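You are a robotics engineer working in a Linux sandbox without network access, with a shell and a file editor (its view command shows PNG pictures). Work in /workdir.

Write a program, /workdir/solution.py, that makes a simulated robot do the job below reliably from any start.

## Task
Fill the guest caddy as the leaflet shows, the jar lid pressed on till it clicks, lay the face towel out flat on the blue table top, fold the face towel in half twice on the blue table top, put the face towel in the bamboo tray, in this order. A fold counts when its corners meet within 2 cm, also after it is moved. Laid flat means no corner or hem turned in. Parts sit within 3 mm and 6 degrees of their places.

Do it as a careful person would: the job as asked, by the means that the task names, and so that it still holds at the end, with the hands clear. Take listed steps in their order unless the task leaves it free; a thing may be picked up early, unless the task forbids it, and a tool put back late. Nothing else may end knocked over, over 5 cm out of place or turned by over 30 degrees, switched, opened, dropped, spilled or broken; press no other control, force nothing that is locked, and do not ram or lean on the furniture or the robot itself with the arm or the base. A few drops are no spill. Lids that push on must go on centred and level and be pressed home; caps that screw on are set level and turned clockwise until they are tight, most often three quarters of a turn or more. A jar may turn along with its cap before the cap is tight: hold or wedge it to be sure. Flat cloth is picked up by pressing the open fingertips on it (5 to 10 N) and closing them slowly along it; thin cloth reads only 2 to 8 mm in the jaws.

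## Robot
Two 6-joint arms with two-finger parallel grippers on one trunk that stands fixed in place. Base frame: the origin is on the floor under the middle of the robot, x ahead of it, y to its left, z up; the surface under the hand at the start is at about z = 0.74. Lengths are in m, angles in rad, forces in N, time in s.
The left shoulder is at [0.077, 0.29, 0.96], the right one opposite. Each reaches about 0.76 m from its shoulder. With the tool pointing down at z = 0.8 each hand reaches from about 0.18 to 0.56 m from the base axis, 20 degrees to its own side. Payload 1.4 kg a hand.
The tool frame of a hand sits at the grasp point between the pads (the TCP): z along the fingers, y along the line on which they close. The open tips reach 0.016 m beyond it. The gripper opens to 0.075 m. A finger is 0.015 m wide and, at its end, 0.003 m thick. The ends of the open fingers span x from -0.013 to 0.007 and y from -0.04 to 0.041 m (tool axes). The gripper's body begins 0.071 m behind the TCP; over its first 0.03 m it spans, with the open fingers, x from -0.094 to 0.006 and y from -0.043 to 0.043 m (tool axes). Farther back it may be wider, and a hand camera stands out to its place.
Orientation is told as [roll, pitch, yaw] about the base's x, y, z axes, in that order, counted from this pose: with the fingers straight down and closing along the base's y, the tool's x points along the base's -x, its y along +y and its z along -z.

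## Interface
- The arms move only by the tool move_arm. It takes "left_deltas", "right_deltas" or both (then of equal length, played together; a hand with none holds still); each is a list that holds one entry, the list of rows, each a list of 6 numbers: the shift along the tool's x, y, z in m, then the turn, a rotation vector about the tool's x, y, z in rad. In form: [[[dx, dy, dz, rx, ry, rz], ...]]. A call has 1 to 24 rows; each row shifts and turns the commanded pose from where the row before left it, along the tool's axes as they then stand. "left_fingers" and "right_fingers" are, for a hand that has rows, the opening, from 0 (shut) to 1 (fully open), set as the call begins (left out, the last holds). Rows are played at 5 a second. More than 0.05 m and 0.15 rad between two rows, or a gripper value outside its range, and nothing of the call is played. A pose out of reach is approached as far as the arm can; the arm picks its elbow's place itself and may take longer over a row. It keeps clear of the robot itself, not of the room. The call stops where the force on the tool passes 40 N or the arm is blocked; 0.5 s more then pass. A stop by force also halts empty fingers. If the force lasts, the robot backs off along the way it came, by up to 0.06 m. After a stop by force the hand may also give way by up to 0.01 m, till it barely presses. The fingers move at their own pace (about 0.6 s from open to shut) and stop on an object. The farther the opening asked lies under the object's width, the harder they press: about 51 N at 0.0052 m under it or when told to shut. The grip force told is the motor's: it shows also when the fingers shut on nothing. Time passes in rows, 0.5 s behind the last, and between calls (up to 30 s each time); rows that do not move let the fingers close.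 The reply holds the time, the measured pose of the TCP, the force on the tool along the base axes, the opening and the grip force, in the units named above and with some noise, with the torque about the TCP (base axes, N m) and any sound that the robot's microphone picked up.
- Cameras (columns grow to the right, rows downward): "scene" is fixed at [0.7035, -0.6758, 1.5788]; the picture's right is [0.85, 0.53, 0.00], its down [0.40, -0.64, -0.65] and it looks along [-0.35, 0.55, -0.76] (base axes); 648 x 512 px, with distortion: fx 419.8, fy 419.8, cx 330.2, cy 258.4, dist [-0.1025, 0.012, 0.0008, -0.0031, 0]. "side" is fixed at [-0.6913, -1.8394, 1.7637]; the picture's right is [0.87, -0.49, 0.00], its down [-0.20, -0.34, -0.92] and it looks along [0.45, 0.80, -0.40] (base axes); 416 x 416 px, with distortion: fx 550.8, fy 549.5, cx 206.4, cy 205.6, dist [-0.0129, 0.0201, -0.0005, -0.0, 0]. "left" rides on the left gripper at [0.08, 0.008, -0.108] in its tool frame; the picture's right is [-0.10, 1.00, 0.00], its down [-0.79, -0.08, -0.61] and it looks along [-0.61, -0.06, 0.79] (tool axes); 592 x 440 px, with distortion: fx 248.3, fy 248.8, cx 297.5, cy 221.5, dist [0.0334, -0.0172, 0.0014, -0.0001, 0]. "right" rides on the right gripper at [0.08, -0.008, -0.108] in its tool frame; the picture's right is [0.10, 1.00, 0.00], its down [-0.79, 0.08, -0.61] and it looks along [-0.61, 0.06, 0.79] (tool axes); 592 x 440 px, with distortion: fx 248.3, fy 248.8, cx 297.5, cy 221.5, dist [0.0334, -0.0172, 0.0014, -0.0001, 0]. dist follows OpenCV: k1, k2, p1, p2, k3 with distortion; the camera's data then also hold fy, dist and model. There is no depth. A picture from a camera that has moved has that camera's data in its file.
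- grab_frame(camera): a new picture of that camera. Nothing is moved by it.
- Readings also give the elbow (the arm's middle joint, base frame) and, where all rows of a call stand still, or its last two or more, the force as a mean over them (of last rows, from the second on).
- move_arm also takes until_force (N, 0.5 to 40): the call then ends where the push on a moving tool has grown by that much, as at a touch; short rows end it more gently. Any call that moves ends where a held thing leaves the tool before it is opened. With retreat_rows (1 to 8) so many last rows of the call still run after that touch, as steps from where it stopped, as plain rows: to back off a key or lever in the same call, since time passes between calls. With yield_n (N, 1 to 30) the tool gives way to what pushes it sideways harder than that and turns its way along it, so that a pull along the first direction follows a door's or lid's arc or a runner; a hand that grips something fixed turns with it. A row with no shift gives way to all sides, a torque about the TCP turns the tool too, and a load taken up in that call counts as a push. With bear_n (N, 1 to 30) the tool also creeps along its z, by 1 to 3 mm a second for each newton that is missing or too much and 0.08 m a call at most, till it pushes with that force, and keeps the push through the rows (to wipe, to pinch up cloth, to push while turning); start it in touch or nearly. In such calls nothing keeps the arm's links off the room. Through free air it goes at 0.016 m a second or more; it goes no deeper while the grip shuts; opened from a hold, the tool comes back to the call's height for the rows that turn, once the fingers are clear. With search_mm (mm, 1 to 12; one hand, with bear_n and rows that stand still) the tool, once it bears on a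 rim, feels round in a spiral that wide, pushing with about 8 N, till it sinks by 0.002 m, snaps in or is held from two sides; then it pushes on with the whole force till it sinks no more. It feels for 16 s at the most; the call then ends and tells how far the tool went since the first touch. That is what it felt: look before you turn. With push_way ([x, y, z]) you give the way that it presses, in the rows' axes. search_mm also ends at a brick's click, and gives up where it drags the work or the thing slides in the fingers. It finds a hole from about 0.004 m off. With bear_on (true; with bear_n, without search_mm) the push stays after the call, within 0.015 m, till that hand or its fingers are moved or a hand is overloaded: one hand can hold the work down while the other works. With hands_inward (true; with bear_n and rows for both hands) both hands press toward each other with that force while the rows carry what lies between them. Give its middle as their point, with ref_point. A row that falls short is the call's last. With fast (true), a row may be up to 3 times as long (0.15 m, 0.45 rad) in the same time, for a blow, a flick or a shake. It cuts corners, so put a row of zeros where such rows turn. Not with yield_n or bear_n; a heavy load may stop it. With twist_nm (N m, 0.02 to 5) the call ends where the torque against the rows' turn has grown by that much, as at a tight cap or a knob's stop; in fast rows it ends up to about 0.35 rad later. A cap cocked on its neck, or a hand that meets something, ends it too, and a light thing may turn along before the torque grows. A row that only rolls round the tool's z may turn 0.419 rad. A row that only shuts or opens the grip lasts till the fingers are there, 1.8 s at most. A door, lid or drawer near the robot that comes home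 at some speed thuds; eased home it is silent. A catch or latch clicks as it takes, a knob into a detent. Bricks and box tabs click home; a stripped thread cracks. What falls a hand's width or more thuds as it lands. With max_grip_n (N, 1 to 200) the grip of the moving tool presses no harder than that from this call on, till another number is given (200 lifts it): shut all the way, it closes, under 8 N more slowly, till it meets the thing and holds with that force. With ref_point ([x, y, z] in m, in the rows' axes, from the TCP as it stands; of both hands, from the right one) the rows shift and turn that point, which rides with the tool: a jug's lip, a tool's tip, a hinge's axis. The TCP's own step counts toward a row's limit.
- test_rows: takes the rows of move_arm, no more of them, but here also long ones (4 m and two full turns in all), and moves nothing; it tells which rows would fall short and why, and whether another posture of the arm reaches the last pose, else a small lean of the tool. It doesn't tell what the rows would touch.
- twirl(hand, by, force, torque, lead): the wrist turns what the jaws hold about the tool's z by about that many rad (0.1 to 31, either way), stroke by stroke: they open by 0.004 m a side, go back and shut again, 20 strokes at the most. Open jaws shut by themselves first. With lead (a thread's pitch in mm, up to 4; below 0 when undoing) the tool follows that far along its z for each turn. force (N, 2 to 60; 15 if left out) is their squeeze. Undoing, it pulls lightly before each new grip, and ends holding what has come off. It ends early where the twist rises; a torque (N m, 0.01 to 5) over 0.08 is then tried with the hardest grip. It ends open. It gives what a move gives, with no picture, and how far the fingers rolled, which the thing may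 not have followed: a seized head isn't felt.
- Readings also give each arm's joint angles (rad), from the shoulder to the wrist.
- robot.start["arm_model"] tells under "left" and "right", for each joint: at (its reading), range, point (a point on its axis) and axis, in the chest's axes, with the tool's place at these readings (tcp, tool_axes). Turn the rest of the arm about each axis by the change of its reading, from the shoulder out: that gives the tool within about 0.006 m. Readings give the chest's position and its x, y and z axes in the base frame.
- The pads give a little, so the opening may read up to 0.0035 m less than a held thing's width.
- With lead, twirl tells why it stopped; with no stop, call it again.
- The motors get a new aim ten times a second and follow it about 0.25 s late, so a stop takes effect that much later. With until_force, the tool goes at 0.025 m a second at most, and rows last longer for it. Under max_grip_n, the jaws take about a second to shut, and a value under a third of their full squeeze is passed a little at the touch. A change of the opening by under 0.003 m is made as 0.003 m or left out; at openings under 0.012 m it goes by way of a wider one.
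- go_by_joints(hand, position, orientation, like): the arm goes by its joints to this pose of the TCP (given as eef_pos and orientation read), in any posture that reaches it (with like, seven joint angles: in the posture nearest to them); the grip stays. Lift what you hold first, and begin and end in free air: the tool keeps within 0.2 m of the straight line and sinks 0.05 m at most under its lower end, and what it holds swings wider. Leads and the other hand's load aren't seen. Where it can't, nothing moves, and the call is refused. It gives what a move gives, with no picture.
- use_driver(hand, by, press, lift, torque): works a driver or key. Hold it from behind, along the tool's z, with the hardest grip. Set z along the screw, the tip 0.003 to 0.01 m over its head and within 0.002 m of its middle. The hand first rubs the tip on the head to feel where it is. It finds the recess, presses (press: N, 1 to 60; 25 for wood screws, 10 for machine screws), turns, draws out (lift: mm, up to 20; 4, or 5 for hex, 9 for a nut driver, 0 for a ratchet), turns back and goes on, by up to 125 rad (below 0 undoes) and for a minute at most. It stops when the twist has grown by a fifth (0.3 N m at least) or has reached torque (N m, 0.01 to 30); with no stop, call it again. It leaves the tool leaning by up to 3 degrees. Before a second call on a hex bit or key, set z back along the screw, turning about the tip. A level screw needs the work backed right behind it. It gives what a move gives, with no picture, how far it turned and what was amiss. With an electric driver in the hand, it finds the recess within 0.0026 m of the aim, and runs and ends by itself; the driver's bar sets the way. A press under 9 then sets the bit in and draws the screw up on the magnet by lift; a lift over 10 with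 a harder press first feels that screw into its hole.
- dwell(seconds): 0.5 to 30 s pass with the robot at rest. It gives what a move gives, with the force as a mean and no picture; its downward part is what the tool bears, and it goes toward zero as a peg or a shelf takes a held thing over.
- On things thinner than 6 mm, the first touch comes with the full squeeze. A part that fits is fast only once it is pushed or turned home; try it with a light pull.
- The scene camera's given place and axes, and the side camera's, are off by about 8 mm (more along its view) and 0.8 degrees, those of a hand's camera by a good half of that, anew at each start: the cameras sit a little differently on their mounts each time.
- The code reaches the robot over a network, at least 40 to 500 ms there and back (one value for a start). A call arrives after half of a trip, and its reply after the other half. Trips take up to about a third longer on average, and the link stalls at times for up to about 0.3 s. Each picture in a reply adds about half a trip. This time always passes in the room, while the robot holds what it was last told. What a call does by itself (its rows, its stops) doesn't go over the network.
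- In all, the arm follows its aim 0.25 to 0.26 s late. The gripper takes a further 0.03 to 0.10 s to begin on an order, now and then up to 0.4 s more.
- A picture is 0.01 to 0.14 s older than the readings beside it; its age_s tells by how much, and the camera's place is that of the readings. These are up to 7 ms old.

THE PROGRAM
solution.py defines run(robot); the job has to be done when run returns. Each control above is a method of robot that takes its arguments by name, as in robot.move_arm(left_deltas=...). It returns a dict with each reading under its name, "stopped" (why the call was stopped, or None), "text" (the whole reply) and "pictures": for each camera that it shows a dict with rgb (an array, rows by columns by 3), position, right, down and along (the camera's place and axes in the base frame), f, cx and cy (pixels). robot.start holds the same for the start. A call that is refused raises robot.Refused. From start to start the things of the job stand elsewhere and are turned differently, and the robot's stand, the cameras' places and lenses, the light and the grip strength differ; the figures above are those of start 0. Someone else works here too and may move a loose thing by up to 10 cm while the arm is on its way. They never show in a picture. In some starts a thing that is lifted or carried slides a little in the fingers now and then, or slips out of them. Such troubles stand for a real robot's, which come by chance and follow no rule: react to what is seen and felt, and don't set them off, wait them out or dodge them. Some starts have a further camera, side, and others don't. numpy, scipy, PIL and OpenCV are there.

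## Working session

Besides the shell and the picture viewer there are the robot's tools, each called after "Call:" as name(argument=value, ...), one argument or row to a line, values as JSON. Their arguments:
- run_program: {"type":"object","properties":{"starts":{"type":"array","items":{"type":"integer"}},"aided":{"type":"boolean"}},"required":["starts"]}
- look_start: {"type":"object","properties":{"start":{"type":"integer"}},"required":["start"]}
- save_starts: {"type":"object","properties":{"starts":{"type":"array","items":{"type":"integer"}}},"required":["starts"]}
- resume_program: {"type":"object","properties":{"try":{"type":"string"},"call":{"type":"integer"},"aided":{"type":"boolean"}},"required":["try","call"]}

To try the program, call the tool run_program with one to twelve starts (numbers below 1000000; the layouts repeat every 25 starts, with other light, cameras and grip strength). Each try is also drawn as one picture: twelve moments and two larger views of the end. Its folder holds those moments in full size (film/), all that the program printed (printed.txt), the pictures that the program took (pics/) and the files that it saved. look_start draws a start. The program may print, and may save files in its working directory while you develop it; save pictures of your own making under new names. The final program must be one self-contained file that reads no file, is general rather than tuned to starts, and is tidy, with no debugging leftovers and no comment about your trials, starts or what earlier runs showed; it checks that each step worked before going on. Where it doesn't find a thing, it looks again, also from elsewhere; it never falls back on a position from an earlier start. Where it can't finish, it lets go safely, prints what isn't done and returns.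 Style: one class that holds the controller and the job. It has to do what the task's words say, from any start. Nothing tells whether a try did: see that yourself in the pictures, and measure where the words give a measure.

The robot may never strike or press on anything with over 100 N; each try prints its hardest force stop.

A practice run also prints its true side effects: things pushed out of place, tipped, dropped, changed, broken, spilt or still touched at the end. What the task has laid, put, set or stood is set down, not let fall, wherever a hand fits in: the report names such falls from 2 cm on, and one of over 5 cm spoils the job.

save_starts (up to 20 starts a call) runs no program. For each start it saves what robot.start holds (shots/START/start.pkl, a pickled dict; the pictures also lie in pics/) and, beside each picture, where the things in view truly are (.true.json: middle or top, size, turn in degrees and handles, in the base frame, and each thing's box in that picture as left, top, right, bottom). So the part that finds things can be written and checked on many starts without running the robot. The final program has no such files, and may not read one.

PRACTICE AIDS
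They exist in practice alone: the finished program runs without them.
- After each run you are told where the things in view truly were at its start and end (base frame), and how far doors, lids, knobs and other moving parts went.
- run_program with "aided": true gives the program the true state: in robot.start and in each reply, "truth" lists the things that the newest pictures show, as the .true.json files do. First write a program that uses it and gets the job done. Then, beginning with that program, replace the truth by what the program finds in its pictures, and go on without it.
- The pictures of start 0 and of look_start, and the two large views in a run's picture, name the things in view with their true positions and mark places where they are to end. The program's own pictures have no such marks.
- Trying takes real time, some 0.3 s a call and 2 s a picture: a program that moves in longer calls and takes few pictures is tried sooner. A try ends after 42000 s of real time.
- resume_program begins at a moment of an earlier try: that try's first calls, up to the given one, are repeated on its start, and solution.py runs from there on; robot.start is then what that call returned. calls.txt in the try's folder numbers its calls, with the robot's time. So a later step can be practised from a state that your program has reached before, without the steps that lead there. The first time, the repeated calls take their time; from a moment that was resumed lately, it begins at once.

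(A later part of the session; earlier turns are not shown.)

View /workdir/view/a.png

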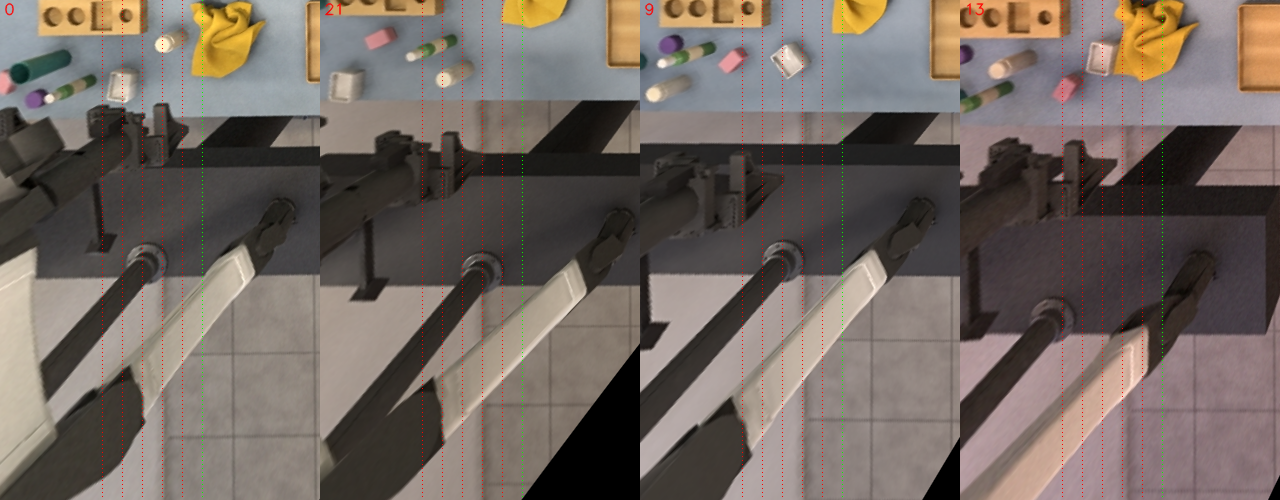

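```bash
cd /workdir/dev; python - <<'E'
from ed import edit
edit('src/65_parts.py',('np.arange(-0.3, 0.24, 0.03)','np.arange(-0.3, 0.2, 0.03)'))
edit('src/70_towel.py',
 ('''        likely, plan = hems(cloth)[:1], self.best_lay(cloth, square)
''','''        plan = self.best_lay(cloth, square)
'''),
 ('''        if likely and likely[0].doubt < 2.5 and self.tugs % 3:
            hand, corner = max(zip(HANDS, likely[0].ends),
''','''        near = [hem for hem in hems(cloth)[:2] if hem.doubt < 2.5
                and unit(hem.ends[1].xy - hem.ends[0].xy) @ unit(square[1] - square[0]) > 0.5]
        if near and self.tugs % 3:
            hand, corner = max(zip(HANDS, near[0].ends),
'''))
edit('dev/spy.py',("spy('find'","STATES = {}",'''FIT = [None]
_fc = fit_closely
def fit_closely(*a, **k):
    FIT[0] = _fc(*a, **k); return FIT[0]
def fitted(): return f'share {FIT[0].share:.2f} n {FIT[0].count}'
spy('find', lambda J, r, names, *a, **k: [versus(J, n) for n in J.things] + [J.table_front])
spy('see_part', lambda J, r, views, n, *a: f'{n} ' + ('%.2f z%.3f' % (J.things[n].score, J.things[n].p[2]) if r else 'NOT FOUND'))
spy('fit_part', lambda J, r, v, n: f'{versus(J, n)} {fitted()} {v.landmarks}')
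spy('plan_hold', lambda J, r, n, *a, **k: f'{n} {r and HOLDS[n].grips.index(r.grip)} {short(r)}' if inspect.stack()[2].function == 'pick' else None)
spy('see_held', lambda J, r, v, n: f'{n} twist {mm(FIT[0].twist[:3] @ v.tool)} {mm(FIT[0].twist[3:] @ v.tool)} {fitted()} {v.landmarks} est rel seat {mm((FIT[0].p - J.seat(n).p) @ J.seat(n).axes)} {in_seat(J, n)}')
spy('settle', lambda J, r, h, pose, *a, **k: f'err {mm(J.pose(h)[0] - pose[0])} ' + ''.join(in_seat(J, n) for n in J.held) if len(J.seated) < 6 and 'dish' in J.things else None)
spy('grip', lambda J, r, o, *a, **k: [(J.reading[h + '_opening'], J.reading[h + '_finger_force']) for h in o] if len(J.seated) < 6 else None)
spy('go', lambda J, r, h, *p, **k: f"press {k['press']} err {mm(J.pose(h)[0] - p[-1][0])} F {J.force(h)} " + ''.join(in_seat(J, n) for n in J.held) if k.get('press') else None)
spy('goes_home', lambda J, r, n, *a: f'{n} {r}')
spy('set_down', lambda J, r, n, *a: f'{versus(J, n)}')
spy('make_room', lambda J, r, n: f'{n} {r}')
for _n in ('travel', 'pick', 'insert', 'free_hand'): spy(_n, lambda J, r, *a, **k: None)
spy('check_seated', lambda J, r, n: f'DONE {n} {in_seat(J, n)} est {mm((J.things[n].p - J.seat(n).p) @ J.seat(n).axes)} {versus(J, "caddy")}')
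_free = GuestCaddyJob.free_hand
def free_hand(J):
    if J.held or getattr(J, 'last_free', None) == len(J.seated):
        J.robot.grab_frame(camera='scene'); log('SCENE', [(t['name'].split()[-1], mm(t['centre']), t['tilt']) for t in J.robot.truth or [] if t['name'] in TRUE_NAME.values() and 'centre' in t])
    J.last_free = len(J.seated)
    return _free(J)
GuestCaddyJob.free_hand = free_hand
'''))
edit('dev/xw.py',("shake_out='shake'","tug='tug'"),("('lay', 'f1', 'shake')","('lay', 'f1', 'tug')"),
 ("        else: log('STEP', tag)","        else: log('STEP', tag, a[2:] if tag == 'tug' else '')"),
 ("def start_number","spy('ridge', lambda J, r, h, d: None)\n_ridge = GuestCaddyJob.ridge\ndef ridge(J, h, d): log('RIDGE', h, im(d), jaws(J)); return _ridge(J, h, d)\nGuestCaddyJob.ridge = ridge\nLIMIT = [14]\n_see = GuestCaddyJob.see_towel\ndef see_towel(J, *a):\n    LIMIT[0] -= 1\n    if LIMIT[0] < 0: raise SystemError('limit')\n    return _see(J, *a)\nGuestCaddyJob.see_towel = see_towel\ndef start_number"))
open('x20.py','w').write('''def main(robot):
    J = GuestCaddyJob(robot)
    J.do_job(); rel(J, 'END'); log('PARTS', [n + in_seat(J, n)[13:] for n in SEATS])
run = tapped(main)
''')
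E
cd ..; dev/build.sh dev/spy.py dev/xw.py dev/x20.py; python dev/smoke.py 011_start21 60; python -m pyflakes solution.py 2>&1 | head
```

```text
2335 solution.py
Caddy: the dish is not between the fingers
Caddy: the dish is not between the fingers
                                  ^^^^^^^^^^^^^^^^^^^^^^^^^^^^^^^
SystemError: smoke done

[26 40] fit_part dish [6.5, 0.9, 0.0] -1.0deg share 1.00 n 15 ['caddy']
[29 50] settle err [-113.0, 51.7, -12.5] 
[30 50] fit_part dish [6.5, 0.9, 0.0] -1.0deg share 0.04 n 1 ['caddy']
[30 50] TROUBLE in pick the dish is not between the fingers
[31 50] SCENE [('mug', [529.0, 434.0, 790.0], 0), ('jar', [529.0, 374.0, 775.0], 0), ('dish', [529.0, 309.0, 761.0], 0), ('bottle', [529.0, 246.0, 792.0], 0), ('soap', [5
[33 57] plan_hold dish 0 {'pitch': 0.0, 'yaw': -0.017, 'put_yaw': -0.009, 'value': 0.014}
[35 58] see_part dish NOT FOUND
[45 78] see_part dish NOT FOUND
[53 96] see_part dish NOT FOUND
[60 107] Traceback (most recent call last):
SystemError: smoke done
python3.13: No module named pyflakes
```

Call:
run_program(
  starts=[2,3,5,10,37,38,42,18,19,20,22,24],
  aided=true,
)

```text
start 2: the program ran to its end; ended at 772 s after 724 calls; force stops 0; side effects: none; picture: runs/049_start2/film.png
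truly, at the start (base frame, m): tooth mug middle [0.492, 0.484, 0.782], turned -43.0 degrees; balm jar middle [0.349, 0.382, 0.767], turned -72.0 degrees; soap dish middle [0.384, 0.295, 0.753], turned 149.0 degrees; lotion bottle middle [0.488, 0.018, 0.784], turned -7.0 degrees; guest soap middle [0.346, 0.171, 0.751], turned 63.0 degrees; jar lid middle [0.356, 0.457, 0.747], turned -54.0 degrees; face towel middle [0.47, -0.12, 0.761], its own corners [[0.51, -0.006, 0.743], [0.52, -0.154, 0.743], [0.529, -0.207, 0.745], [0.334, -0.073, 0.748]], 34% lying open; blue table top top [0.63, -0.02, 0.74], turned -90.0 degrees; bamboo tray top [0.455, -0.37, 0.745], turned -90.0 degrees; guest caddy middle [0.53, 0.29, 0.751], turned -90.0 degrees; bamboo tray middle [0.455, -0.37, 0.751], turned -90.0 degrees
truly, at the end (base frame, m): tooth mug middle [0.492, 0.484, 0.782], turned -43.0 degrees; balm jar middle [0.349, 0.382, 0.767], turned -72.0 degrees; soap dish middle [0.526, 0.259, 0.761], turned 90.0 degrees; lotion bottle middle [0.488, 0.018, 0.784], turned -7.0 degrees; guest soap middle [0.349, 0.17, 0.751], turned 90.0 degrees; jar lid middle [0.356, 0.457, 0.747], turned -54.0 degrees; face towel middle [0.47, -0.12, 0.761], its own corners [[0.51, -0.006, 0.743], [0.52, -0.154, 0.743], [0.529, -0.207, 0.745], [0.334, -0.073, 0.748]], 34% lying open; blue table top top [0.63, -0.02, 0.74], turned -90.0 degrees; bamboo tray top [0.455, -0.37, 0.745], turned -90.0 degrees; bamboo tray middle [0.455, -0.37, 0.751], turned -90.0 degrees; guest caddy middle [0.527, 0.29, 0.751], turned -90.0 degrees
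Caddy: the soap does not go into its seat
Caddy: the soap does not go into its seat
Caddy: the soap does not go into its seat
Caddy: the soap does not go into its seat
Caddy: the soap does not go into its seat
Caddy: the soap does not go into its seat
Caddy: the soap does not go into its seat
Caddy: the soap does not go into its seat
Giving up: the soap is not in its seat.  Not done: put the soap in its place; put the jar in its place; put the lid in its place; put the bottle in its place; put the mug in its place; fold the towel and put it in the tray

start 3: the program ran to its end; ended at 435 s after 289 calls; force stops 0; side effects: none; picture: runs/049_start3/film.png
truly, at the start (base frame, m): tooth mug middle [0.283, 0.421, 0.782], turned 94.0 degrees; balm jar middle [0.324, 0.348, 0.767], turned 14.0 degrees; soap dish middle [0.31, 0.159, 0.753], turned -7.0 degrees; lotion bottle middle [0.242, 0.086, 0.784], turned -118.0 degrees; guest soap middle [0.23, 0.29, 0.751], turned 10.0 degrees; jar lid middle [0.292, 0.515, 0.747], turned 51.0 degrees; face towel middle [0.388, 0.011, 0.76], its own corners [[0.429, 0.119, 0.743], [0.445, -0.023, 0.743], [0.453, -0.076, 0.749], [0.249, 0.05, 0.748]], 35% lying open; blue table top top [0.53, 0.03, 0.74], turned -90.0 degrees; bamboo tray top [0.355, -0.32, 0.745], turned -90.0 degrees; bamboo tray middle [0.355, -0.32, 0.751], turned -90.0 degrees; guest caddy middle [0.43, 0.34, 0.751], turned -90.0 degrees; leaflet middle [0.617, 0.28, 0.873], turned -95.0 degrees
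truly, at the end (base frame, m): tooth mug middle [0.283, 0.421, 0.782], turned 94.0 degrees; balm jar middle [0.306, 0.162, 0.767], turned 8.0 degrees; soap dish middle [0.429, 0.309, 0.761], turned -90.0 degrees; lotion bottle middle [0.242, 0.086, 0.784], turned -118.0 degrees; guest soap middle [0.43, 0.306, 0.775], turned 90.0 degrees; jar lid middle [0.292, 0.515, 0.747], turned 51.0 degrees; face towel middle [0.388, 0.011, 0.76], its own corners [[0.429, 0.119, 0.743], [0.445, -0.023, 0.743], [0.453, -0.076, 0.749], [0.249, 0.05, 0.748]], 35% lying open; blue table top top [0.53, 0.03, 0.74], turned -90.0 degrees; bamboo tray top [0.355, -0.32, 0.745], turned -90.0 degrees; bamboo tray middle [0.355, -0.32, 0.751], turned -90.0 degrees; guest caddy middle [0.43, 0.34, 0.751], turned -90.0 degrees; leaflet middle [0.617, 0.28, 0.873], turned -95.0 degrees
Caddy: the soap sits askew
Caddy: cannot find the soap
Caddy: cannot find the soap
Caddy: cannot find the soap
Caddy: cannot find the soap
Caddy: cannot find the soap
Caddy: cannot find the soap
Giving up: the soap is not in its seat.  Not done: put the soap in its place; put the jar in its place; put the lid in its place; put the bottle in its place; put the mug in its place; fold the towel and put it in the tray

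start 5: the program ran to its end; ended at 422 s after 281 calls; force stops 0; side effects: none; picture: runs/049_start5/film.png
truly, at the start (base frame, m): tooth mug middle [0.503, 0.474, 0.782], turned 108.0 degrees; balm jar middle [0.437, 0.261, 0.767], turned 117.0 degrees; soap dish middle [0.465, 0.056, 0.753], turned 84.0 degrees; lotion bottle middle [0.424, 0.136, 0.784], turned 97.0 degrees; guest soap middle [0.595, 0.512, 0.751], turned 34.0 degrees; jar lid middle [0.36, 0.222, 0.747], turned -13.0 degrees; face towel middle [0.608, -0.051, 0.761], its own corners [[0.676, 0.053, 0.743], [0.651, -0.096, 0.743], [0.648, -0.149, 0.746], [0.486, 0.02, 0.748]], 33% lying open; blue table top top [0.68, -0.02, 0.74], turned -90.0 degrees; bamboo tray top [0.505, -0.37, 0.745], turned -90.0 degrees; bamboo tray middle [0.505, -0.37, 0.751], turned -90.0 degrees
truly, at the end (base frame, m): tooth mug middle [0.403, 0.406, 0.782], turned 127.0 degrees; balm jar middle [0.437, 0.261, 0.767], turned 117.0 degrees; soap dish middle [0.579, 0.258, 0.761], turned 90.0 degrees; lotion bottle middle [0.424, 0.136, 0.784], turned 97.0 degrees; guest soap middle [0.578, 0.261, 0.775], turned 91.0 degrees; jar lid middle [0.36, 0.222, 0.747], turned -13.0 degrees; face towel middle [0.608, -0.051, 0.761], its own corners [[0.676, 0.053, 0.743], [0.651, -0.096, 0.743], [0.648, -0.149, 0.746], [0.486, 0.02, 0.748]], 33% lying open; blue table top top [0.68, -0.02, 0.74], turned -90.0 degrees; bamboo tray top [0.505, -0.37, 0.745], turned -90.0 degrees; bamboo tray middle [0.505, -0.37, 0.751], turned -90.0 degrees; guest caddy middle [0.579, 0.29, 0.751], turned -90.0 degrees
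Caddy: the soap sits askew
Caddy: cannot find the soap
Caddy: cannot find the soap
Caddy: cannot find the soap
Caddy: cannot find the soap
Caddy: cannot find the soap
Caddy: cannot find the soap
Giving up: the soap is not in its seat.  Not done: put the soap in its place; put the jar in its place; put the lid in its place; put the bottle in its place; put the mug in its place; fold the towel and put it in the tray

start 10: the program ran to its end; ended at 815 s after 422 calls; force stops 0; side effects: none; picture: runs/049_start10/film.png
truly, at the start (base frame, m): tooth mug middle [0.355, 0.37, 0.782], turned 178.0 degrees; balm jar middle [0.309, 0.036, 0.767], turned 106.0 degrees; soap dish middle [0.317, 0.124, 0.753], turned -166.0 degrees; lotion bottle middle [0.34, 0.215, 0.784], turned 20.0 degrees; guest soap middle [0.377, 0.513, 0.751], turned 104.0 degrees; jar lid middle [0.276, 0.298, 0.747], turned -11.0 degrees; face towel middle [0.447, -0.08, 0.761], its own corners [[0.53, -0.004, 0.743], [0.474, -0.133, 0.743], [0.46, -0.187, 0.748], [0.354, 0.028, 0.748]], 34% lying open; blue table top top [0.58, -0.02, 0.74], turned -90.0 degrees; bamboo tray top [0.405, -0.37, 0.745], turned -90.0 degrees; guest caddy middle [0.48, 0.29, 0.751], turned -90.0 degrees; leaflet middle [0.679, 0.33, 0.873], turned -94.0 degrees; bamboo tray middle [0.405, -0.37, 0.751], turned -90.0 degrees
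truly, at the end (base frame, m): tooth mug middle [0.355, 0.37, 0.782], turned 178.0 degrees; balm jar middle [0.309, 0.036, 0.767], turned 106.0 degrees; soap dish middle [0.317, 0.124, 0.753], turned -166.0 degrees; lotion bottle middle [0.34, 0.215, 0.784], turned 20.0 degrees; guest soap middle [0.377, 0.513, 0.751], turned 104.0 degrees; jar lid middle [0.276, 0.298, 0.747], turned -11.0 degrees; face towel middle [0.447, -0.08, 0.761], its own corners [[0.53, -0.004, 0.743], [0.474, -0.133, 0.743], [0.46, -0.187, 0.748], [0.354, 0.028, 0.748]], 34% lying open; blue table top top [0.58, -0.02, 0.74], turned -90.0 degrees; bamboo tray top [0.405, -0.37, 0.745], turned -90.0 degrees; bamboo tray middle [0.405, -0.37, 0.751], turned -90.0 degrees; guest caddy middle [0.48, 0.29, 0.751], turned -90.0 degrees; leaflet middle [0.679, 0.33, 0.873], turned -94.0 degrees
Caddy: the dish does not stay put
Caddy: the dish does not stay put
Caddy: the dish does not stay put
Caddy: the dish does not stay put
Caddy: the dish does not stay put
Caddy: the dish does not stay put
Caddy: the dish does not stay put
Caddy: the dish does not stay put
Giving up: the dish is not in its seat.  Not done: put the dish in its place; put the soap in its place; put the jar in its place; put the lid in its place; put the bottle in its place; put the mug in its place; fold the towel and put it in the tray

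start 37: the program ran to its end; ended at 424 s after 317 calls; force stops 0; side effects: none; picture: runs/049_start37/film.png
truly, at the start (base frame, m): tooth mug middle [0.352, 0.337, 0.782], turned 45.0 degrees; balm jar middle [0.351, 0.466, 0.767], turned 78.0 degrees; soap dish middle [0.39, 0.111, 0.753], turned -121.0 degrees; lotion bottle middle [0.352, 0.252, 0.784], turned -18.0 degrees; guest soap middle [0.258, 0.302, 0.751], turned -134.0 degrees; jar lid middle [0.4, 0.546, 0.747], turned -27.0 degrees; face towel middle [0.514, -0.058, 0.759], its own corners [[0.514, 0.051, 0.743], [0.569, -0.082, 0.743], [0.575, -0.148, 0.743], [0.378, -0.017, 0.748]], 36% lying open; blue table top top [0.58, 0.03, 0.74], turned -90.0 degrees; bamboo tray top [0.405, -0.32, 0.745], turned -90.0 degrees; guest caddy middle [0.48, 0.34, 0.751], turned -90.0 degrees; bamboo tray middle [0.405, -0.32, 0.751], turned -90.0 degrees
truly, at the end (base frame, m): tooth mug middle [0.271, 0.162, 0.782], turned 17.0 degrees; balm jar middle [0.351, 0.466, 0.767], turned 78.0 degrees; soap dish middle [0.478, 0.309, 0.761], turned -90.0 degrees; lotion bottle middle [0.352, 0.252, 0.784], turned -18.0 degrees; guest soap middle [0.476, 0.309, 0.775], turned -91.0 degrees; jar lid middle [0.4, 0.546, 0.747], turned -27.0 degrees; face towel middle [0.514, -0.058, 0.759], its own corners [[0.514, 0.051, 0.743], [0.569, -0.082, 0.743], [0.575, -0.148, 0.743], [0.378, -0.017, 0.748]], 36% lying open; blue table top top [0.58, 0.03, 0.74], turned -90.0 degrees; bamboo tray top [0.405, -0.32, 0.745], turned -90.0 degrees; bamboo tray middle [0.405, -0.32, 0.751], turned -90.0 degrees; guest caddy middle [0.479, 0.34, 0.751], turned -90.0 degrees
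Caddy: the soap does not go into its seat
Caddy: the soap sits askew
Caddy: cannot find the soap
Caddy: cannot find the soap
Caddy: cannot find the soap
Caddy: cannot find the soap
Caddy: cannot find the soap
Giving up: the soap is not in its seat.  Not done: put the soap in its place; put the jar in its place; put the lid in its place; put the bottle in its place; put the mug in its place; fold the towel and put it in the tray

start 38: the program ran to its end; ended at 492 s after 326 calls; force stops 0; side effects: none; picture: runs/049_start38/film.png
truly, at the start (base frame, m): tooth mug middle [0.324, 0.387, 0.782], turned 64.0 degrees; balm jar middle [0.422, 0.213, 0.767], turned 89.0 degrees; soap dish middle [0.433, 0.011, 0.753], turned 79.0 degrees; lotion bottle middle [0.351, 0.266, 0.784], turned -51.0 degrees; guest soap middle [0.356, 0.103, 0.751], turned -124.0 degrees; jar lid middle [0.433, 0.374, 0.747], turned -72.0 degrees; face towel middle [0.496, -0.106, 0.761], its own corners [[0.577, -0.013, 0.743], [0.526, -0.155, 0.743], [0.508, -0.21, 0.746], [0.392, -0.01, 0.754]], 33% lying open; blue table top top [0.63, -0.07, 0.74], turned -90.0 degrees; bamboo tray top [0.455, -0.42, 0.745], turned -90.0 degrees; guest caddy middle [0.53, 0.24, 0.751], turned -90.0 degrees; bamboo tray middle [0.455, -0.42, 0.751], turned -90.0 degrees
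truly, at the end (base frame, m): tooth mug middle [0.529, 0.335, 0.79], turned -7.0 degrees; balm jar middle [0.529, 0.274, 0.775], turned 136.0 degrees; soap dish middle [0.529, 0.21, 0.761], turned 90.0 degrees; lotion bottle middle [0.529, 0.146, 0.792], turned -54.0 degrees; guest soap middle [0.529, 0.21, 0.775], turned -90.0 degrees; jar lid middle [0.529, 0.274, 0.802], turned -128.0 degrees; face towel middle [0.452, -0.417, 0.757], its own corners [[0.377, -0.479, 0.759], [0.378, -0.485, 0.75], [0.383, -0.474, 0.748], [0.387, -0.481, 0.771]], 26% lying open; blue table top top [0.63, -0.07, 0.74], turned -90.0 degrees; bamboo tray top [0.455, -0.42, 0.745], turned -90.0 degrees; bamboo tray middle [0.455, -0.42, 0.751], turned -90.0 degrees; guest caddy middle [0.529, 0.24, 0.751], turned -90.0 degrees
Towel: missed a layer of the towel
The job is done.

start 42: the program ran to its end; ended at 773 s after 423 calls; force stops 0; side effects: none; picture: runs/049_start42/film.png
truly, at the start (base frame, m): tooth mug middle [0.318, 0.429, 0.782], turned 77.0 degrees; balm jar middle [0.219, 0.012, 0.767], turned 111.0 degrees; soap dish middle [0.4, 0.019, 0.753], turned 29.0 degrees; lotion bottle middle [0.276, 0.305, 0.784], turned 39.0 degrees; guest soap middle [0.273, 0.158, 0.751], turned -150.0 degrees; jar lid middle [0.206, 0.251, 0.747], turned 155.0 degrees; face towel middle [0.491, -0.131, 0.761], its own corners [[0.516, -0.013, 0.743], [0.539, -0.163, 0.743], [0.546, -0.219, 0.748], [0.359, -0.08, 0.748]], 33% lying open; blue table top top [0.53, -0.07, 0.74], turned -90.0 degrees; bamboo tray top [0.355, -0.42, 0.745], turned -90.0 degrees; guest caddy middle [0.43, 0.24, 0.751], turned -90.0 degrees; bamboo tray middle [0.355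, -0.42, 0.751], turned -90.0 degrees; leaflet middle [0.617, 0.292, 0.873], turned -96.0 degrees
truly, at the end (base frame, m): tooth mug middle [0.318, 0.429, 0.782], turned 77.0 degrees; balm jar middle [0.219, 0.012, 0.767], turned 111.0 degrees; soap dish middle [0.4, 0.019, 0.753], turned 29.0 degrees; lotion bottle middle [0.276, 0.305, 0.784], turned 39.0 degrees; guest soap middle [0.273, 0.158, 0.751], turned -150.0 degrees; jar lid middle [0.206, 0.251, 0.747], turned 155.0 degrees; face towel middle [0.491, -0.131, 0.761], its own corners [[0.516, -0.013, 0.743], [0.539, -0.163, 0.743], [0.546, -0.219, 0.748], [0.359, -0.08, 0.748]], 33% lying open; blue table top top [0.53, -0.07, 0.74], turned -90.0 degrees; bamboo tray top [0.355, -0.42, 0.745], turned -90.0 degrees; bamboo tray middle [0.355, -0.42, 0.751], turned -90.0 degrees; guest caddy middle [0.43, 0.24, 0.751], turned -90.0 degrees; leaflet middle [0.617, 0.292, 0.873], turned -96.0 degrees
Caddy: the dish does not stay put
Caddy: the dish does not stay put
Caddy: the dish does not stay put
Caddy: the dish does not stay put
Caddy: the dish does not stay put
Caddy: the dish does not stay put
Caddy: the dish does not stay put
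Caddy: the dish does not stay put
Giving up: the dish is not in its seat.  Not done: put the dish in its place; put the soap in its place; put the jar in its place; put the lid in its place; put the bottle in its place; put the mug in its place; fold the towel and put it in the tray

start 18: the program ran to its end; ended at 835 s after 411 calls; force stops 0; side effects: none; picture: runs/049_start18/film.png
truly, at the start (base frame, m): tooth mug middle [0.337, 0.38, 0.782], turned -12.0 degrees; balm jar middle [0.302, 0.181, 0.767], turned 73.0 degrees; soap dish middle [0.267, -0.04, 0.753], turned -130.0 degrees; lotion bottle middle [0.365, -0.004, 0.784], turned -22.0 degrees; guest soap middle [0.193, 0.207, 0.751], turned 4.0 degrees; jar lid middle [0.263, 0.327, 0.747], turned -3.0 degrees; face towel middle [0.497, -0.147, 0.761], its own corners [[0.545, -0.034, 0.743], [0.545, -0.183, 0.743], [0.549, -0.239, 0.745], [0.368, -0.09, 0.748]], 33% lying open; blue table top top [0.53, -0.12, 0.74], turned -90.0 degrees; bamboo tray top [0.355, -0.47, 0.745], turned -90.0 degrees; guest caddy middle [0.43, 0.19, 0.751], turned -90.0 degrees; bamboo tray middle [0.355, -0.47, 0.751], turned -90.0 degrees; leaflet middle [0.689, 0.23, 0.873], turned -82.0 degrees
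truly, at the end (base frame, m): tooth mug middle [0.337, 0.38, 0.782], turned -12.0 degrees; balm jar middle [0.276, 0.073, 0.767], turned 65.0 degrees; soap dish middle [0.43, 0.159, 0.761], turned -90.0 degrees; lotion bottle middle [0.365, -0.004, 0.784], turned -22.0 degrees; guest soap middle [0.193, 0.207, 0.751], turned 4.0 degrees; jar lid middle [0.263, 0.327, 0.747], turned -3.0 degrees; face towel middle [0.497, -0.147, 0.761], its own corners [[0.545, -0.034, 0.743], [0.545, -0.183, 0.743], [0.549, -0.239, 0.745], [0.368, -0.09, 0.748]], 33% lying open; blue table top top [0.53, -0.12, 0.74], turned -90.0 degrees; bamboo tray top [0.355, -0.47, 0.745], turned -90.0 degrees; bamboo tray middle [0.355, -0.47, 0.751], turned -90.0 degrees; guest caddy middle [0.43, 0.19, 0.751], turned -90.0 degrees
Caddy: the soap does not stay put
Caddy: the soap does not stay put
Caddy: the soap does not stay put
Caddy: the soap does not stay put
Caddy: the soap does not stay put
Caddy: the soap does not stay put
Caddy: the soap does not stay put
Giving up: the soap is not in its seat.  Not done: put the soap in its place; put the jar in its place; put the lid in its place; put the bottle in its place; put the mug in its place; fold the towel and put it in the tray

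start 19: the program ran to its end; ended at 571 s after 287 calls; force stops 0; side effects: gs dish is still touched; picture: runs/049_start19/film.png
truly, at the start (base frame, m): tooth mug middle [0.393, 0.108, 0.782], turned -100.0 degrees; balm jar middle [0.497, -0.1, 0.767], turned -79.0 degrees; soap dish middle [0.46, 0.018, 0.753], turned -122.0 degrees; lotion bottle middle [0.432, -0.077, 0.784], turned 73.0 degrees; guest soap middle [0.36, 0.19, 0.751], turned 4.0 degrees; jar lid middle [0.371, 0.323, 0.747], turned 70.0 degrees; face towel middle [0.562, -0.273, 0.76], its own corners [[0.584, -0.156, 0.743], [0.615, -0.299, 0.743], [0.628, -0.35, 0.747], [0.421, -0.234, 0.747]], 34% lying open; blue table top top [0.68, -0.17, 0.74], turned -90.0 degrees; bamboo tray top [0.505, -0.52, 0.745], turned -90.0 degrees; bamboo tray middle [0.505, -0.52, 0.751], turned -90.0 degrees; guest caddy middle [0.58, 0.14, 0.751], turned -90.0 degrees
truly, at the end (base frame, m): tooth mug middle [0.338, 0.029, 0.766], turned -41.0 degrees; balm jar middle [0.456, -0.22, 0.767], turned -129.0 degrees; soap dish middle [0.292, 0.419, 0.96], turned -73.0 degrees; lotion bottle middle [0.403, -0.125, 0.756], turned 148.0 degrees; guest soap middle [0.297, 0.421, 0.973], turned 107.0 degrees; jar lid middle [0.343, 0.308, 0.747], turned 47.0 degrees; face towel middle [0.562, -0.273, 0.761], its own corners [[0.584, -0.156, 0.743], [0.615, -0.299, 0.743], [0.629, -0.349, 0.747], [0.425, -0.245, 0.759]], 33% lying open; blue table top top [0.68, -0.17, 0.74], turned -90.0 degrees; bamboo tray top [0.505, -0.52, 0.745], turned -90.0 degrees; bamboo tray middle [0.505, -0.52, 0.751], turned -90.0 degrees
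Caddy: the soap is not in its seat
Caddy: cannot find the soap
Caddy: cannot find the soap
Caddy: cannot find the bottle
Caddy: no room to take the jar
Caddy: cannot find the mug
Caddy: the lid does not stay put
Caddy: no room to take the soap
Giving up: the soap is not in its seat.  Not done: put the soap in its place; put the jar in its place; put the lid in its place; put the bottle in its place; put the mug in its place; fold the towel and put it in the tray

start 20: the program ran to its end; ended at 425 s after 264 calls; force stops 0; side effects: none; picture: runs/049_start20/film.png
truly, at the start (base frame, m): tooth mug middle [0.396, 0.48, 0.782], turned 78.0 degrees; balm jar middle [0.297, 0.269, 0.767], turned -46.0 degrees; soap dish middle [0.277, 0.061, 0.753], turned 148.0 degrees; lotion bottle middle [0.303, 0.159, 0.784], turned -59.0 degrees; guest soap middle [0.235, 0.339, 0.751], turned 100.0 degrees; jar lid middle [0.274, 0.459, 0.747], turned -105.0 degrees; face towel middle [0.35, -0.113, 0.761], its own corners [[0.384, 0.002, 0.743], [0.405, -0.148, 0.743], [0.409, -0.201, 0.747], [0.215, -0.067, 0.746]], 34% lying open; blue table top top [0.53, -0.02, 0.74], turned -90.0 degrees; bamboo tray top [0.355, -0.37, 0.745], turned -90.0 degrees; guest caddy middle [0.43, 0.29, 0.751], turned -90.0 degrees; bamboo tray middle [0.355, -0.37, 0.751], turned -90.0 degrees
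truly, at the end (base frame, m): tooth mug middle [0.396, 0.48, 0.782], turned 78.0 degrees; balm jar middle [0.297, 0.269, 0.767], turned -46.0 degrees; soap dish middle [0.429, 0.26, 0.761], turned 90.0 degrees; lotion bottle middle [0.303, 0.159, 0.784], turned -59.0 degrees; guest soap middle [0.427, 0.259, 0.775], turned 90.0 degrees; jar lid middle [0.274, 0.459, 0.747], turned -105.0 degrees; face towel middle [0.35, -0.113, 0.761], its own corners [[0.384, 0.002, 0.743], [0.405, -0.148, 0.743], [0.409, -0.201, 0.747], [0.215, -0.067, 0.746]], 34% lying open; blue table top top [0.53, -0.02, 0.74], turned -90.0 degrees; bamboo tray top [0.355, -0.37, 0.745], turned -90.0 degrees; bamboo tray middle [0.355, -0.37, 0.751], turned -90.0 degrees; guest caddy middle [0.43, 0.29, 0.751], turned -90.0 degrees
Caddy: the soap sits askew
Caddy: cannot find the soap
Caddy: cannot find the soap
Caddy: cannot find the soap
Caddy: cannot find the soap
Caddy: cannot find the soap
Caddy: cannot find the soap
Caddy: cannot find the soap
Giving up: the soap is not in its seat.  Not done: put the soap in its place; put the jar in its place; put the lid in its place; put the bottle in its place; put the mug in its place; fold the towel and put it in the tray

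start 22: the program ran to its end; ended at 688 s after 665 calls; force stops 0; side effects: none; picture: runs/049_start22/film.png
truly, at the start (base frame, m): tooth mug middle [0.509, 0.397, 0.782], turned -149.0 degrees; balm jar middle [0.465, 0.228, 0.767], turned -82.0 degrees; soap dish middle [0.382, 0.166, 0.753], turned -118.0 degrees; lotion bottle middle [0.409, -0.054, 0.784], turned -62.0 degrees; guest soap middle [0.451, 0.303, 0.751], turned -56.0 degrees; jar lid middle [0.359, 0.295, 0.747], turned 161.0 degrees; face towel middle [0.512, -0.163, 0.761], its own corners [[0.564, -0.047, 0.743], [0.557, -0.204, 0.743], [0.56, -0.257, 0.744], [0.383, -0.108, 0.749]], 33% lying open; blue table top top [0.68, -0.12, 0.74], turned -90.0 degrees; bamboo tray top [0.505, -0.47, 0.745], turned -90.0 degrees; bamboo tray middle [0.505, -0.47, 0.751], turned -90.0 degrees
truly, at the end (base frame, m): tooth mug middle [0.509, 0.397, 0.782], turned -149.0 degrees; balm jar middle [0.373, 0.161, 0.767], turned -84.0 degrees; soap dish middle [0.569, 0.16, 0.761], turned -90.0 degrees; lotion bottle middle [0.409, -0.054, 0.784], turned -62.0 degrees; guest soap middle [0.431, 0.073, 0.751], turned -90.0 degrees; jar lid middle [0.359, 0.295, 0.747], turned 161.0 degrees; face towel middle [0.512, -0.163, 0.761], its own corners [[0.564, -0.047, 0.743], [0.557, -0.204, 0.743], [0.56, -0.257, 0.744], [0.383, -0.108, 0.749]], 33% lying open; blue table top top [0.68, -0.12, 0.74], turned -90.0 degrees; bamboo tray top [0.505, -0.47, 0.745], turned -90.0 degrees; bamboo tray middle [0.505, -0.47, 0.751], turned -90.0 degrees; guest caddy middle [0.57, 0.191, 0.751], turned -90.0 degrees
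Caddy: the soap does not go into its seat
Caddy: the soap does not go into its seat
Caddy: the soap does not go into its seat
Caddy: the soap does not go into its seat
Caddy: the soap does not go into its seat
Caddy: the soap does not go into its seat
Caddy: the soap does not go into its seat
Giving up: the soap is not in its seat.  Not done: put the soap in its place; put the jar in its place; put the lid in its place; put the bottle in its place; put the mug in its place; fold the towel and put it in the tray

start 24: the program ran to its end; ended at 584 s after 358 calls; force stops 0; side effects: none; picture: runs/049_start24/film.png
truly, at the start (base frame, m): tooth mug middle [0.432, 0.334, 0.782], turned -23.0 degrees; balm jar middle [0.434, -0.021, 0.767], turned 84.0 degrees; soap dish middle [0.46, 0.108, 0.753], turned -26.0 degrees; lotion bottle middle [0.368, -0.064, 0.784], turned -61.0 degrees; guest soap middle [0.43, 0.415, 0.751], turned 65.0 degrees; jar lid middle [0.456, 0.208, 0.747], turned -148.0 degrees; face towel middle [0.57, -0.198, 0.762], its own corners [[0.581, -0.084, 0.743], [0.625, -0.225, 0.743], [0.641, -0.28, 0.748], [0.435, -0.161, 0.748]], 34% lying open; blue table top top [0.68, -0.12, 0.74], turned -90.0 degrees; bamboo tray top [0.505, -0.47, 0.745], turned -90.0 degrees
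truly, at the end (base frame, m): tooth mug middle [0.372, 0.133, 0.782], turned -46.0 degrees; balm jar middle [0.58, 0.224, 0.775], turned 71.0 degrees; soap dish middle [0.579, 0.159, 0.761], turned -90.0 degrees; lotion bottle middle [0.579, 0.096, 0.792], turned -41.0 degrees; guest soap middle [0.577, 0.157, 0.775], turned 89.0 degrees; jar lid middle [0.58, 0.224, 0.802], turned -154.0 degrees; face towel middle [0.57, -0.198, 0.762], its own corners [[0.581, -0.084, 0.743], [0.625, -0.225, 0.743], [0.641, -0.28, 0.748], [0.435, -0.161, 0.748]], 34% lying open; blue table top top [0.68, -0.12, 0.74], turned -90.0 degrees; bamboo tray top [0.505, -0.47, 0.745], turned -90.0 degrees; bamboo tray middle [0.505, -0.47, 0.751], turned -90.0 degrees; guest caddy middle [0.58, 0.19, 0.751], turned -90.0 degrees
Caddy: the bottle is not in its seat
Caddy: cannot find the bottle
Caddy: cannot find the bottle
Caddy: cannot find the bottle
Caddy: cannot find the bottle
Caddy: cannot find the bottle
Caddy: cannot find the bottle
Caddy: cannot find the bottle
Giving up: the bottle is not in its seat.  Not done: put the bottle in its place; put the mug in its place; fold the towel and put it in the tray
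```

```bash
cd /workdir; for s in 2 22; do dev/lg.sh 049 '.' 190 $s | grep -A22 -m1 'plan_hold soap' | cut -c1-200; done; dev/lg.sh 049 '.' 150 10 | sed -n 8,20p;  dev/lg.sh 049 '.' 150 42 | sed -n 8,20p
```

```text
[36 51] plan_hold soap 0 {'pitch': 0.15,'yaw': -0.446,'put_yaw': 0.005,'value': 0.013}
[38 54] see_part soap 0.93 z0.740
[38 54] fit_part soap [0.6,-2.5,0.0] 0.8deg share 0.96 n 101 ['caddy']
[41 58] settle err [-1.1,0.4,-1.7] 
[42 58] fit_part soap [0.7,-1.5,0.0] 1.0deg share 0.93 n 95 []
[43 61] grip [(0.0364,22.7)]
[46 64] see_held soap twist [0.6,1.0,-2.8] [2.1,-0.2,4.4] share 0.88 n 65 ['caddy'] est rel seat [-0.7,-4.1,20.8] true rel seat [-1.0,-3.5,21.0] yaw 0 tilt 1
[50 68] settle err [-2.7,1.7,-4.1] true rel seat [-4.0,2.5,13.0] yaw 0 tilt 0
[51 68] see_held soap twist [0.0,-4.6,1.3] [-0.2,-0.1,0.4] share 0.88 n 65 ['caddy'] est rel seat [-2.6,2.0,12.6] true rel seat [-4.0,2.5,13.0] yaw 0 tilt 0
[55 72] settle err [1.2,-0.5,0.9] true rel seat [1.0,0.5,16.0] yaw 0 tilt 1
[56 74] go press 1.5 err [-3.6,-0.8,-2.0] F [-2.6  1.   1.5] true rel seat [-3.0,1.5,0.0] yaw 0 tilt 0
[56 74] goes_home soap False
[59 77] see_held soap twist [-1.0,5.1,0.5] [0.1,0.1,-0.0] share 0.85 n 68 ['caddy'] est rel seat [-2.2,0.8,19.7] true rel seat [-3.0,1.5,21.0] yaw 0 tilt 0
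[63 81] settle err [-0.4,-0.4,-0.1] true rel seat [-1.0,1.5,19.0] yaw 0 tilt 1
[64 81] see_held soap twist [-0.1,2.9,-1.2] [0.1,0.0,-0.2] share 0.82 n 63 ['caddy'] est rel seat [0.3,0.5,18.2] true rel seat [-1.0,1.5,19.0] yaw 0 tilt 1
[68 85] settle err [2.0,-0.4,-0.9] true rel seat [2.0,0.5,14.0] yaw 0 tilt 1
[69 87] go press 1.5 err [-2.4,0.9,-1.5] F [-1.2  0.3  2.8] true rel seat [-2.0,0.5,0.0] yaw 0 tilt 1
[69 87] goes_home soap False
[72 89] see_held soap twist [-2.1,14.1,0.8] [0.5,-0.0,-0.6] share 0.77 n 60 ['caddy'] est rel seat [-3.3,0.1,22.0] true rel seat [-4.0,0.5,22.0] yaw 0 tilt 0
[75 92] settle err [0.3,0.5,0.6] true rel seat [-1.0,0.5,18.0] yaw 0 tilt 2
[76 92] see_held soap twist [1.4,27.6,-5.5] [1.1,-0.1,-1.4] share 0.78 n 58 ['caddy'] est rel seat [-2.3,-0.2,19.7] true rel seat [-1.0,0.5,18.0] yaw 0 tilt 2
[80 96] settle err [1.6,-0.7,0.8] true rel seat [1.0,0.5,12.0] yaw 0 tilt 4
[81 98] go press 1.5 err [-2.0,0.5,0.8] F [0.6 0.6 3.1] true rel seat [-2.0,0.5,0.0] yaw 0 tilt 3
[48 68] plan_hold soap 0 {'pitch': 0.3,'yaw': 0.607,'put_yaw': 0.001,'value': 0.011}
[50 71] see_part soap 0.92 z0.740
[50 71] fit_part soap [0.9,2.0,0.0] 0.4deg share 0.92 n 97 ['caddy']
[51 72] settle err [-1.5,0.6,1.5] 
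[52 72] fit_part soap [1.0,1.9,0.0] 0.2deg share 0.77 n 83 []
[53 75] grip [(0.0364,21.1)]
[56 79] see_held soap twist [0.7,20.0,7.4] [1.9,-0.1,0.3] share 0.82 n 59 ['caddy'] est rel seat [-4.9,1.9,22.5] true rel seat [-6.0,2.5,23.0] yaw 0 tilt 1
[60 83] settle err [0.3,-0.4,0.9] true rel seat [-1.0,-1.5,18.0] yaw 0 tilt 1
[61 83] see_held soap twist [-0.4,2.4,1.4] [-0.0,-0.0,0.2] share 0.92 n 60 ['caddy'] est rel seat [0.3,-1.5,17.8] true rel seat [-1.0,-1.5,18.0] yaw 0 tilt 1
[65 86] settle err [1.7,-1.0,2.4] true rel seat [1.0,-1.5,17.0] yaw 0 tilt 2
[66 89] go press 1.5 err [-2.5,1.8,-2.4] F [ 2.6 -0.7  3.7] true rel seat [-4.0,1.5,0.0] yaw 0 tilt 1
[66 89] goes_home soap False
[69 91] see_held soap twist [-1.8,-18.9,-1.5] [-0.3,0.0,-0.1] share 0.96 n 68 ['caddy'] est rel seat [-4.7,1.9,17.7] true rel seat [-6.0,1.5,18.0] yaw 0 tilt 1
[71 93] settle err [0.9,0.1,0.4] true rel seat [0.0,-0.5,21.0] yaw 0 tilt 1
[72 93] see_held soap twist [3.6,15.1,-2.4] [0.3,0.0,-0.2] share 0.89 n 63 ['caddy'] est rel seat [1.6,-0.3,20.4] true rel seat [0.0,-0.5,21.0] yaw 0 tilt 1
[75 96] settle err [-0.1,0.1,1.4] true rel seat [-1.0,1.5,14.0] yaw 0 tilt 1
[76 98] go press 1.5 err [-3.0,0.9,-0.8] F [-0.3 -0.4  3.3] true rel seat [-4.0,2.5,0.0] yaw 0 tilt 1
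[76 98] goes_home soap False
[79 100] see_held soap twist [-2.3,-26.6,-4.5] [-0.2,0.1,-0.5] share 0.91 n 63 ['caddy'] est rel seat [-4.9,2.6,17.5] true rel seat [-6.0,2.5,17.0] yaw 1 tilt 1
[83 104] settle err [0.6,-1.2,-0.2] true rel seat [-2.0,-1.5,18.0] yaw 0 tilt 1
[84 104] see_held soap twist [-1.4,25.8,8.8] [0.1,-0.2,0.8] share 0.94 n 60 ['caddy'] est rel seat [-0.6,-1.6,17.6] true rel seat [-2.0,-1.5,18.0] yaw 0 tilt 1
[88 108] settle err [0.5,-0.1,3.2] true rel seat [-2.0,0.5,17.0] yaw 1 tilt 1
[89 110] go press 1.5 err [-3.0,1.6,-2.2] F [-1.2  1.2  3.2] true rel seat [-4.0,2.5,0.0] yaw 0 tilt 1
[12 15] find ['caddy [-0.7,2.5,0.0] -0.2deg','tray [-3.0,-2.7,0.0] -0.1deg','dish [0.2,2.2,0.0] -2.1deg','soap [3.1,6.4,0.0] -5.8deg','jar [0.3,3.0,0.
[14 22] plan_hold dish 0 {'pitch': 0.0,'yaw': -1.362,'put_yaw': -0.004,'value': 0.013}
[16 27] see_part dish NOT FOUND
[24 42] see_part dish 0.84 z0.740
[24 42] find ['caddy [-0.6,2.0,0.0] -0.3deg','tray [-3.1,-2.8,0.0] -0.1deg','soap [3.1,6.4,0.0] -5.8deg','jar [0.3,3.0,0.0]','lid [-4.4,12.7,0.0]','bo
[24 42] plan_hold dish 0 {'pitch': 0.0,'yaw': -1.279,'put_yaw': -0.004,'value': 0.013}
[26 47] see_part dish NOT FOUND
[34 61] see_part dish 0.83 z0.740
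[34 61] find ['caddy [-0.5,1.8,0.0] -0.3deg','tray [-3.2,-2.8,0.0] -0.2deg','soap [3.1,6.4,0.0] -5.8deg','jar [0.3,3.0,0.0]','lid [-4.4,12.7,0.0]','bo
[34 61] plan_hold dish 0 {'pitch': 0.0,'yaw': -1.279,'put_yaw': -0.004,'value': 0.013}
[36 66] see_part dish NOT FOUND
[44 81] see_part dish 0.83 z0.740
[44 81] find ['caddy [-0.6,1.9,0.0] -0.3deg','tray [-3.1,-2.8,0.0] -0.2deg','soap [3.1,6.4,0.0] -5.8deg','jar [0.3,3.0,0.0]','lid [-4.4,12.7,0.0]','bo
[12 14] find ['caddy [0.4,-0.5,0.0] -0.0deg','tray [0.6,0.2,0.0] -0.0deg','dish [3.5,-3.4,0.0] -0.7deg','soap [-0.4,-2.9,0.0] -0.3deg','jar [-1.6,1.4,
[14 21] plan_hold dish 0 {'pitch': 0.0,'yaw': -1.077,'put_yaw': -0.0,'value': 0.013}
[16 25] see_part dish NOT FOUND
[24 39] see_part dish 0.77 z0.740
[24 39] find ['caddy [0.3,-0.4,0.0] 0.0deg','tray [0.7,0.2,0.0] -0.0deg','soap [-0.4,-2.9,0.0] -0.3deg','jar [-1.6,1.4,0.0]','lid [-1.4,-0.9,0.0]','bo
[24 39] plan_hold dish 0 {'pitch': 0.0,'yaw': -1.071,'put_yaw': -0.0,'value': 0.013}
[26 44] see_part dish NOT FOUND
[34 58] see_part dish 0.75 z0.740
[34 58] find ['caddy [0.0,-0.5,0.0] 0.0deg','tray [0.7,0.2,0.0] 0.0deg','soap [-0.4,-2.9,0.0] -0.3deg','jar [-1.6,1.4,0.0]','lid [-1.4,-0.9,0.0]','bot
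[34 58] plan_hold dish 0 {'pitch': 0.0,'yaw': -1.077,'put_yaw': -0.0,'value': 0.013}
[36 62] see_part dish NOT FOUND
[44 77] see_part dish 0.75 z0.740
[44 77] find ['caddy [0.2,-0.4,0.0] 0.0deg','tray [0.7,0.2,0.0] 0.0deg','soap [-0.4,-2.9,0.0] -0.3deg','jar [-1.6,1.4,0.0]','lid [-1.4,-0.9,0.0]','bot
```

```bash
cd /workdir; dev/lg.sh 049 '.' 170 19 | sed -n 8,62p | grep -v settle
```

```text
[12 16] find ['caddy [-3.2,-1.1,0.0] -0.0deg','tray none','dish [-0.9,0.5,0.0] 2.3deg','soap [-0.4,-1.5,0.0] 2.1deg','jar [0.6,-7.1,0.0]','lid [-1.0,-1.2,0.0]','bottle [1
[14 25] plan_hold dish 1 {'pitch': 0.3,'yaw': -0.518,'put_yaw': -0.0,'value': 0.006}
[16 31] see_part dish 0.76 z0.740
[16 31] fit_part dish [-0.7,-2.2,0.0] -0.2deg share 0.88 n 113 ['caddy']
[20 35] fit_part dish [-3.0,-0.5,0.0] -0.3deg share 0.97 n 39 ['caddy']
[21 38] grip [(0.0034,25.8)]
[24 42] see_held dish twist [5.7,9.4,5.6] [1.7,-0.3,-0.9] share 0.97 n 100 ['caddy'] est rel seat [-2.6,-0.8,27.9] true rel seat [-3.0,-0.5,27.0] yaw 0 tilt 1
[29 46] see_held dish twist [5.2,8.2,-4.3] [0.0,-0.3,-0.0] share 0.96 n 100 ['caddy'] est rel seat [-0.6,0.8,21.0] true rel seat [-1.0,1.5,21.0] yaw 0 tilt 1
[34 53] go press 4.0 err [-0.9,0.8,-2.4] F [-5.9  2.1  4.4] true rel seat [-1.0,0.5,0.0] yaw 0 tilt 0
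[34 53] goes_home dish True
[36 55] grip [(0.0173,0.1)]
[38 56] fit_part dish [-0.7,-2.3,0.0] -0.4deg share 1.00 n 54 ['caddy']
[38 56] check_seated DONE dish true rel seat [-1.0,0.5,0.0] yaw 0 tilt 0 est [-0.6,-0.2,0.0] caddy [-0.8,-1.6,0.0] -0.3deg
[39 58] plan_hold soap 0 {'pitch': 0.45,'yaw': -1.464,'put_yaw': -0.006,'value': 0.01}
[41 64] see_part soap 0.90 z0.740
[41 64] fit_part soap [0.4,-1.4,0.0] -0.0deg share 0.95 n 104 ['caddy','tray']
[45 67] fit_part soap [0.0,-1.7,0.0] 0.1deg share 0.83 n 76 []
[46 70] grip [(0.0364,24.0)]
[49 77] see_held soap twist [3.6,24.1,12.2] [1.0,-0.6,0.4] share 0.91 n 63 ['caddy'] est rel seat [-4.9,1.1,26.1] true rel seat [-7.0,1.5,27.0] yaw -1 tilt 1
[54 81] see_held soap twist [4.4,-2.3,-0.8] [0.2,0.1,-0.3] share 0.82 n 55 ['caddy'] est rel seat [3.5,-2.1,20.1] true rel seat [1.0,-1.5,20.0] yaw 0 tilt 2
[59 87] go press 1.5 err [-1.0,0.9,-0.7] F [-1.9  1.   3. ] true rel seat [-3.0,0.5,0.0] yaw 0 tilt 1
[59 87] goes_home soap True
[61 94] grip [(0.0371,0.1)]
[63 96] fit_part soap [10.9,-5.0,-23.0] -0.3deg share 0.05 n 5 []
[63 96] TROUBLE in check_seated the soap is not in its seat
[64 96] SCENE [('mug',[393.0,108.0,782.0],0),('jar',[497.0,-100.0,767.0],0),('dish',[571.0,112.0,785.0],2),('bottle',[432.0,-77.0,784.0],0),('soap',[569.0,112.0,799.0],2)
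[65 98] plan_hold soap 0 {'pitch': 0.45,'yaw': -0.006,'put_yaw': -0.006,'value': 0.011}
[67 100] see_part soap NOT FOUND
[75 115] see_part soap NOT FOUND
[83 131] see_part soap NOT FOUND
[91 146] see_part soap NOT FOUND
[91 146] TROUBLE in find cannot find the soap
[92 146] SCENE [('mug',[393.0,108.0,782.0],0),('jar',[497.0,-100.0,767.0],0),('dish',[242.0,491.0,956.0],27),('bottle',[432.0,-77.0,784.0],0),('soap',[252.0,490.0,967.0],
[101 163] see_part soap NOT FOUND
[109 178] see_part soap NOT FOUND
[117 193] see_part soap NOT FOUND
[117 193] TROUBLE in find cannot find the soap
[118 193] SCENE [('mug',[393.0,108.0,782.0],0),('jar',[497.0,-100.0,767.0],0),('dish',[243.0,490.0,953.0],27),('bottle',[432.0,-77.0,784.0],0),('soap',[252.0,489.0,964.0]
[127 210] see_part soap NOT FOUND
[135 225] see_part soap NOT FOUND
[143 240] see_part soap 0.55 z0.740
[143 240] find ['caddy none','tray [-3.0,-1.1,0.0] -0.2deg','dish [332.4,-383.0,-179.0] 5.5deg','jar [0.6,-7.1,0.0]','lid [-1.0,-1.2,0.0]','bottle [1.1,-8.8,0.0]','mug [-
[143 240] plan_hold bottle 0 {'pitch': 0.3,'yaw': -0.402,'put_yaw': -0.38,'value': 0.012}
[145 258] see_part bottle NOT FOUND
[153 274] see_part bottle NOT FOUND
[161 289] see_part bottle NOT FOUND
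[169 304] see_part bottle NOT FOUND
[169 304] TROUBLE in find cannot find the bottle
[170 304] SCENE [('mug',[393.0,108.0,782.0],0),('jar',[497.0,-100.0,767.0],0),('dish',[245.0,490.0,954.0],27),('bottle',[403.0,-125.0,756.0],90),('soap',[255.0,489.0,964.
```

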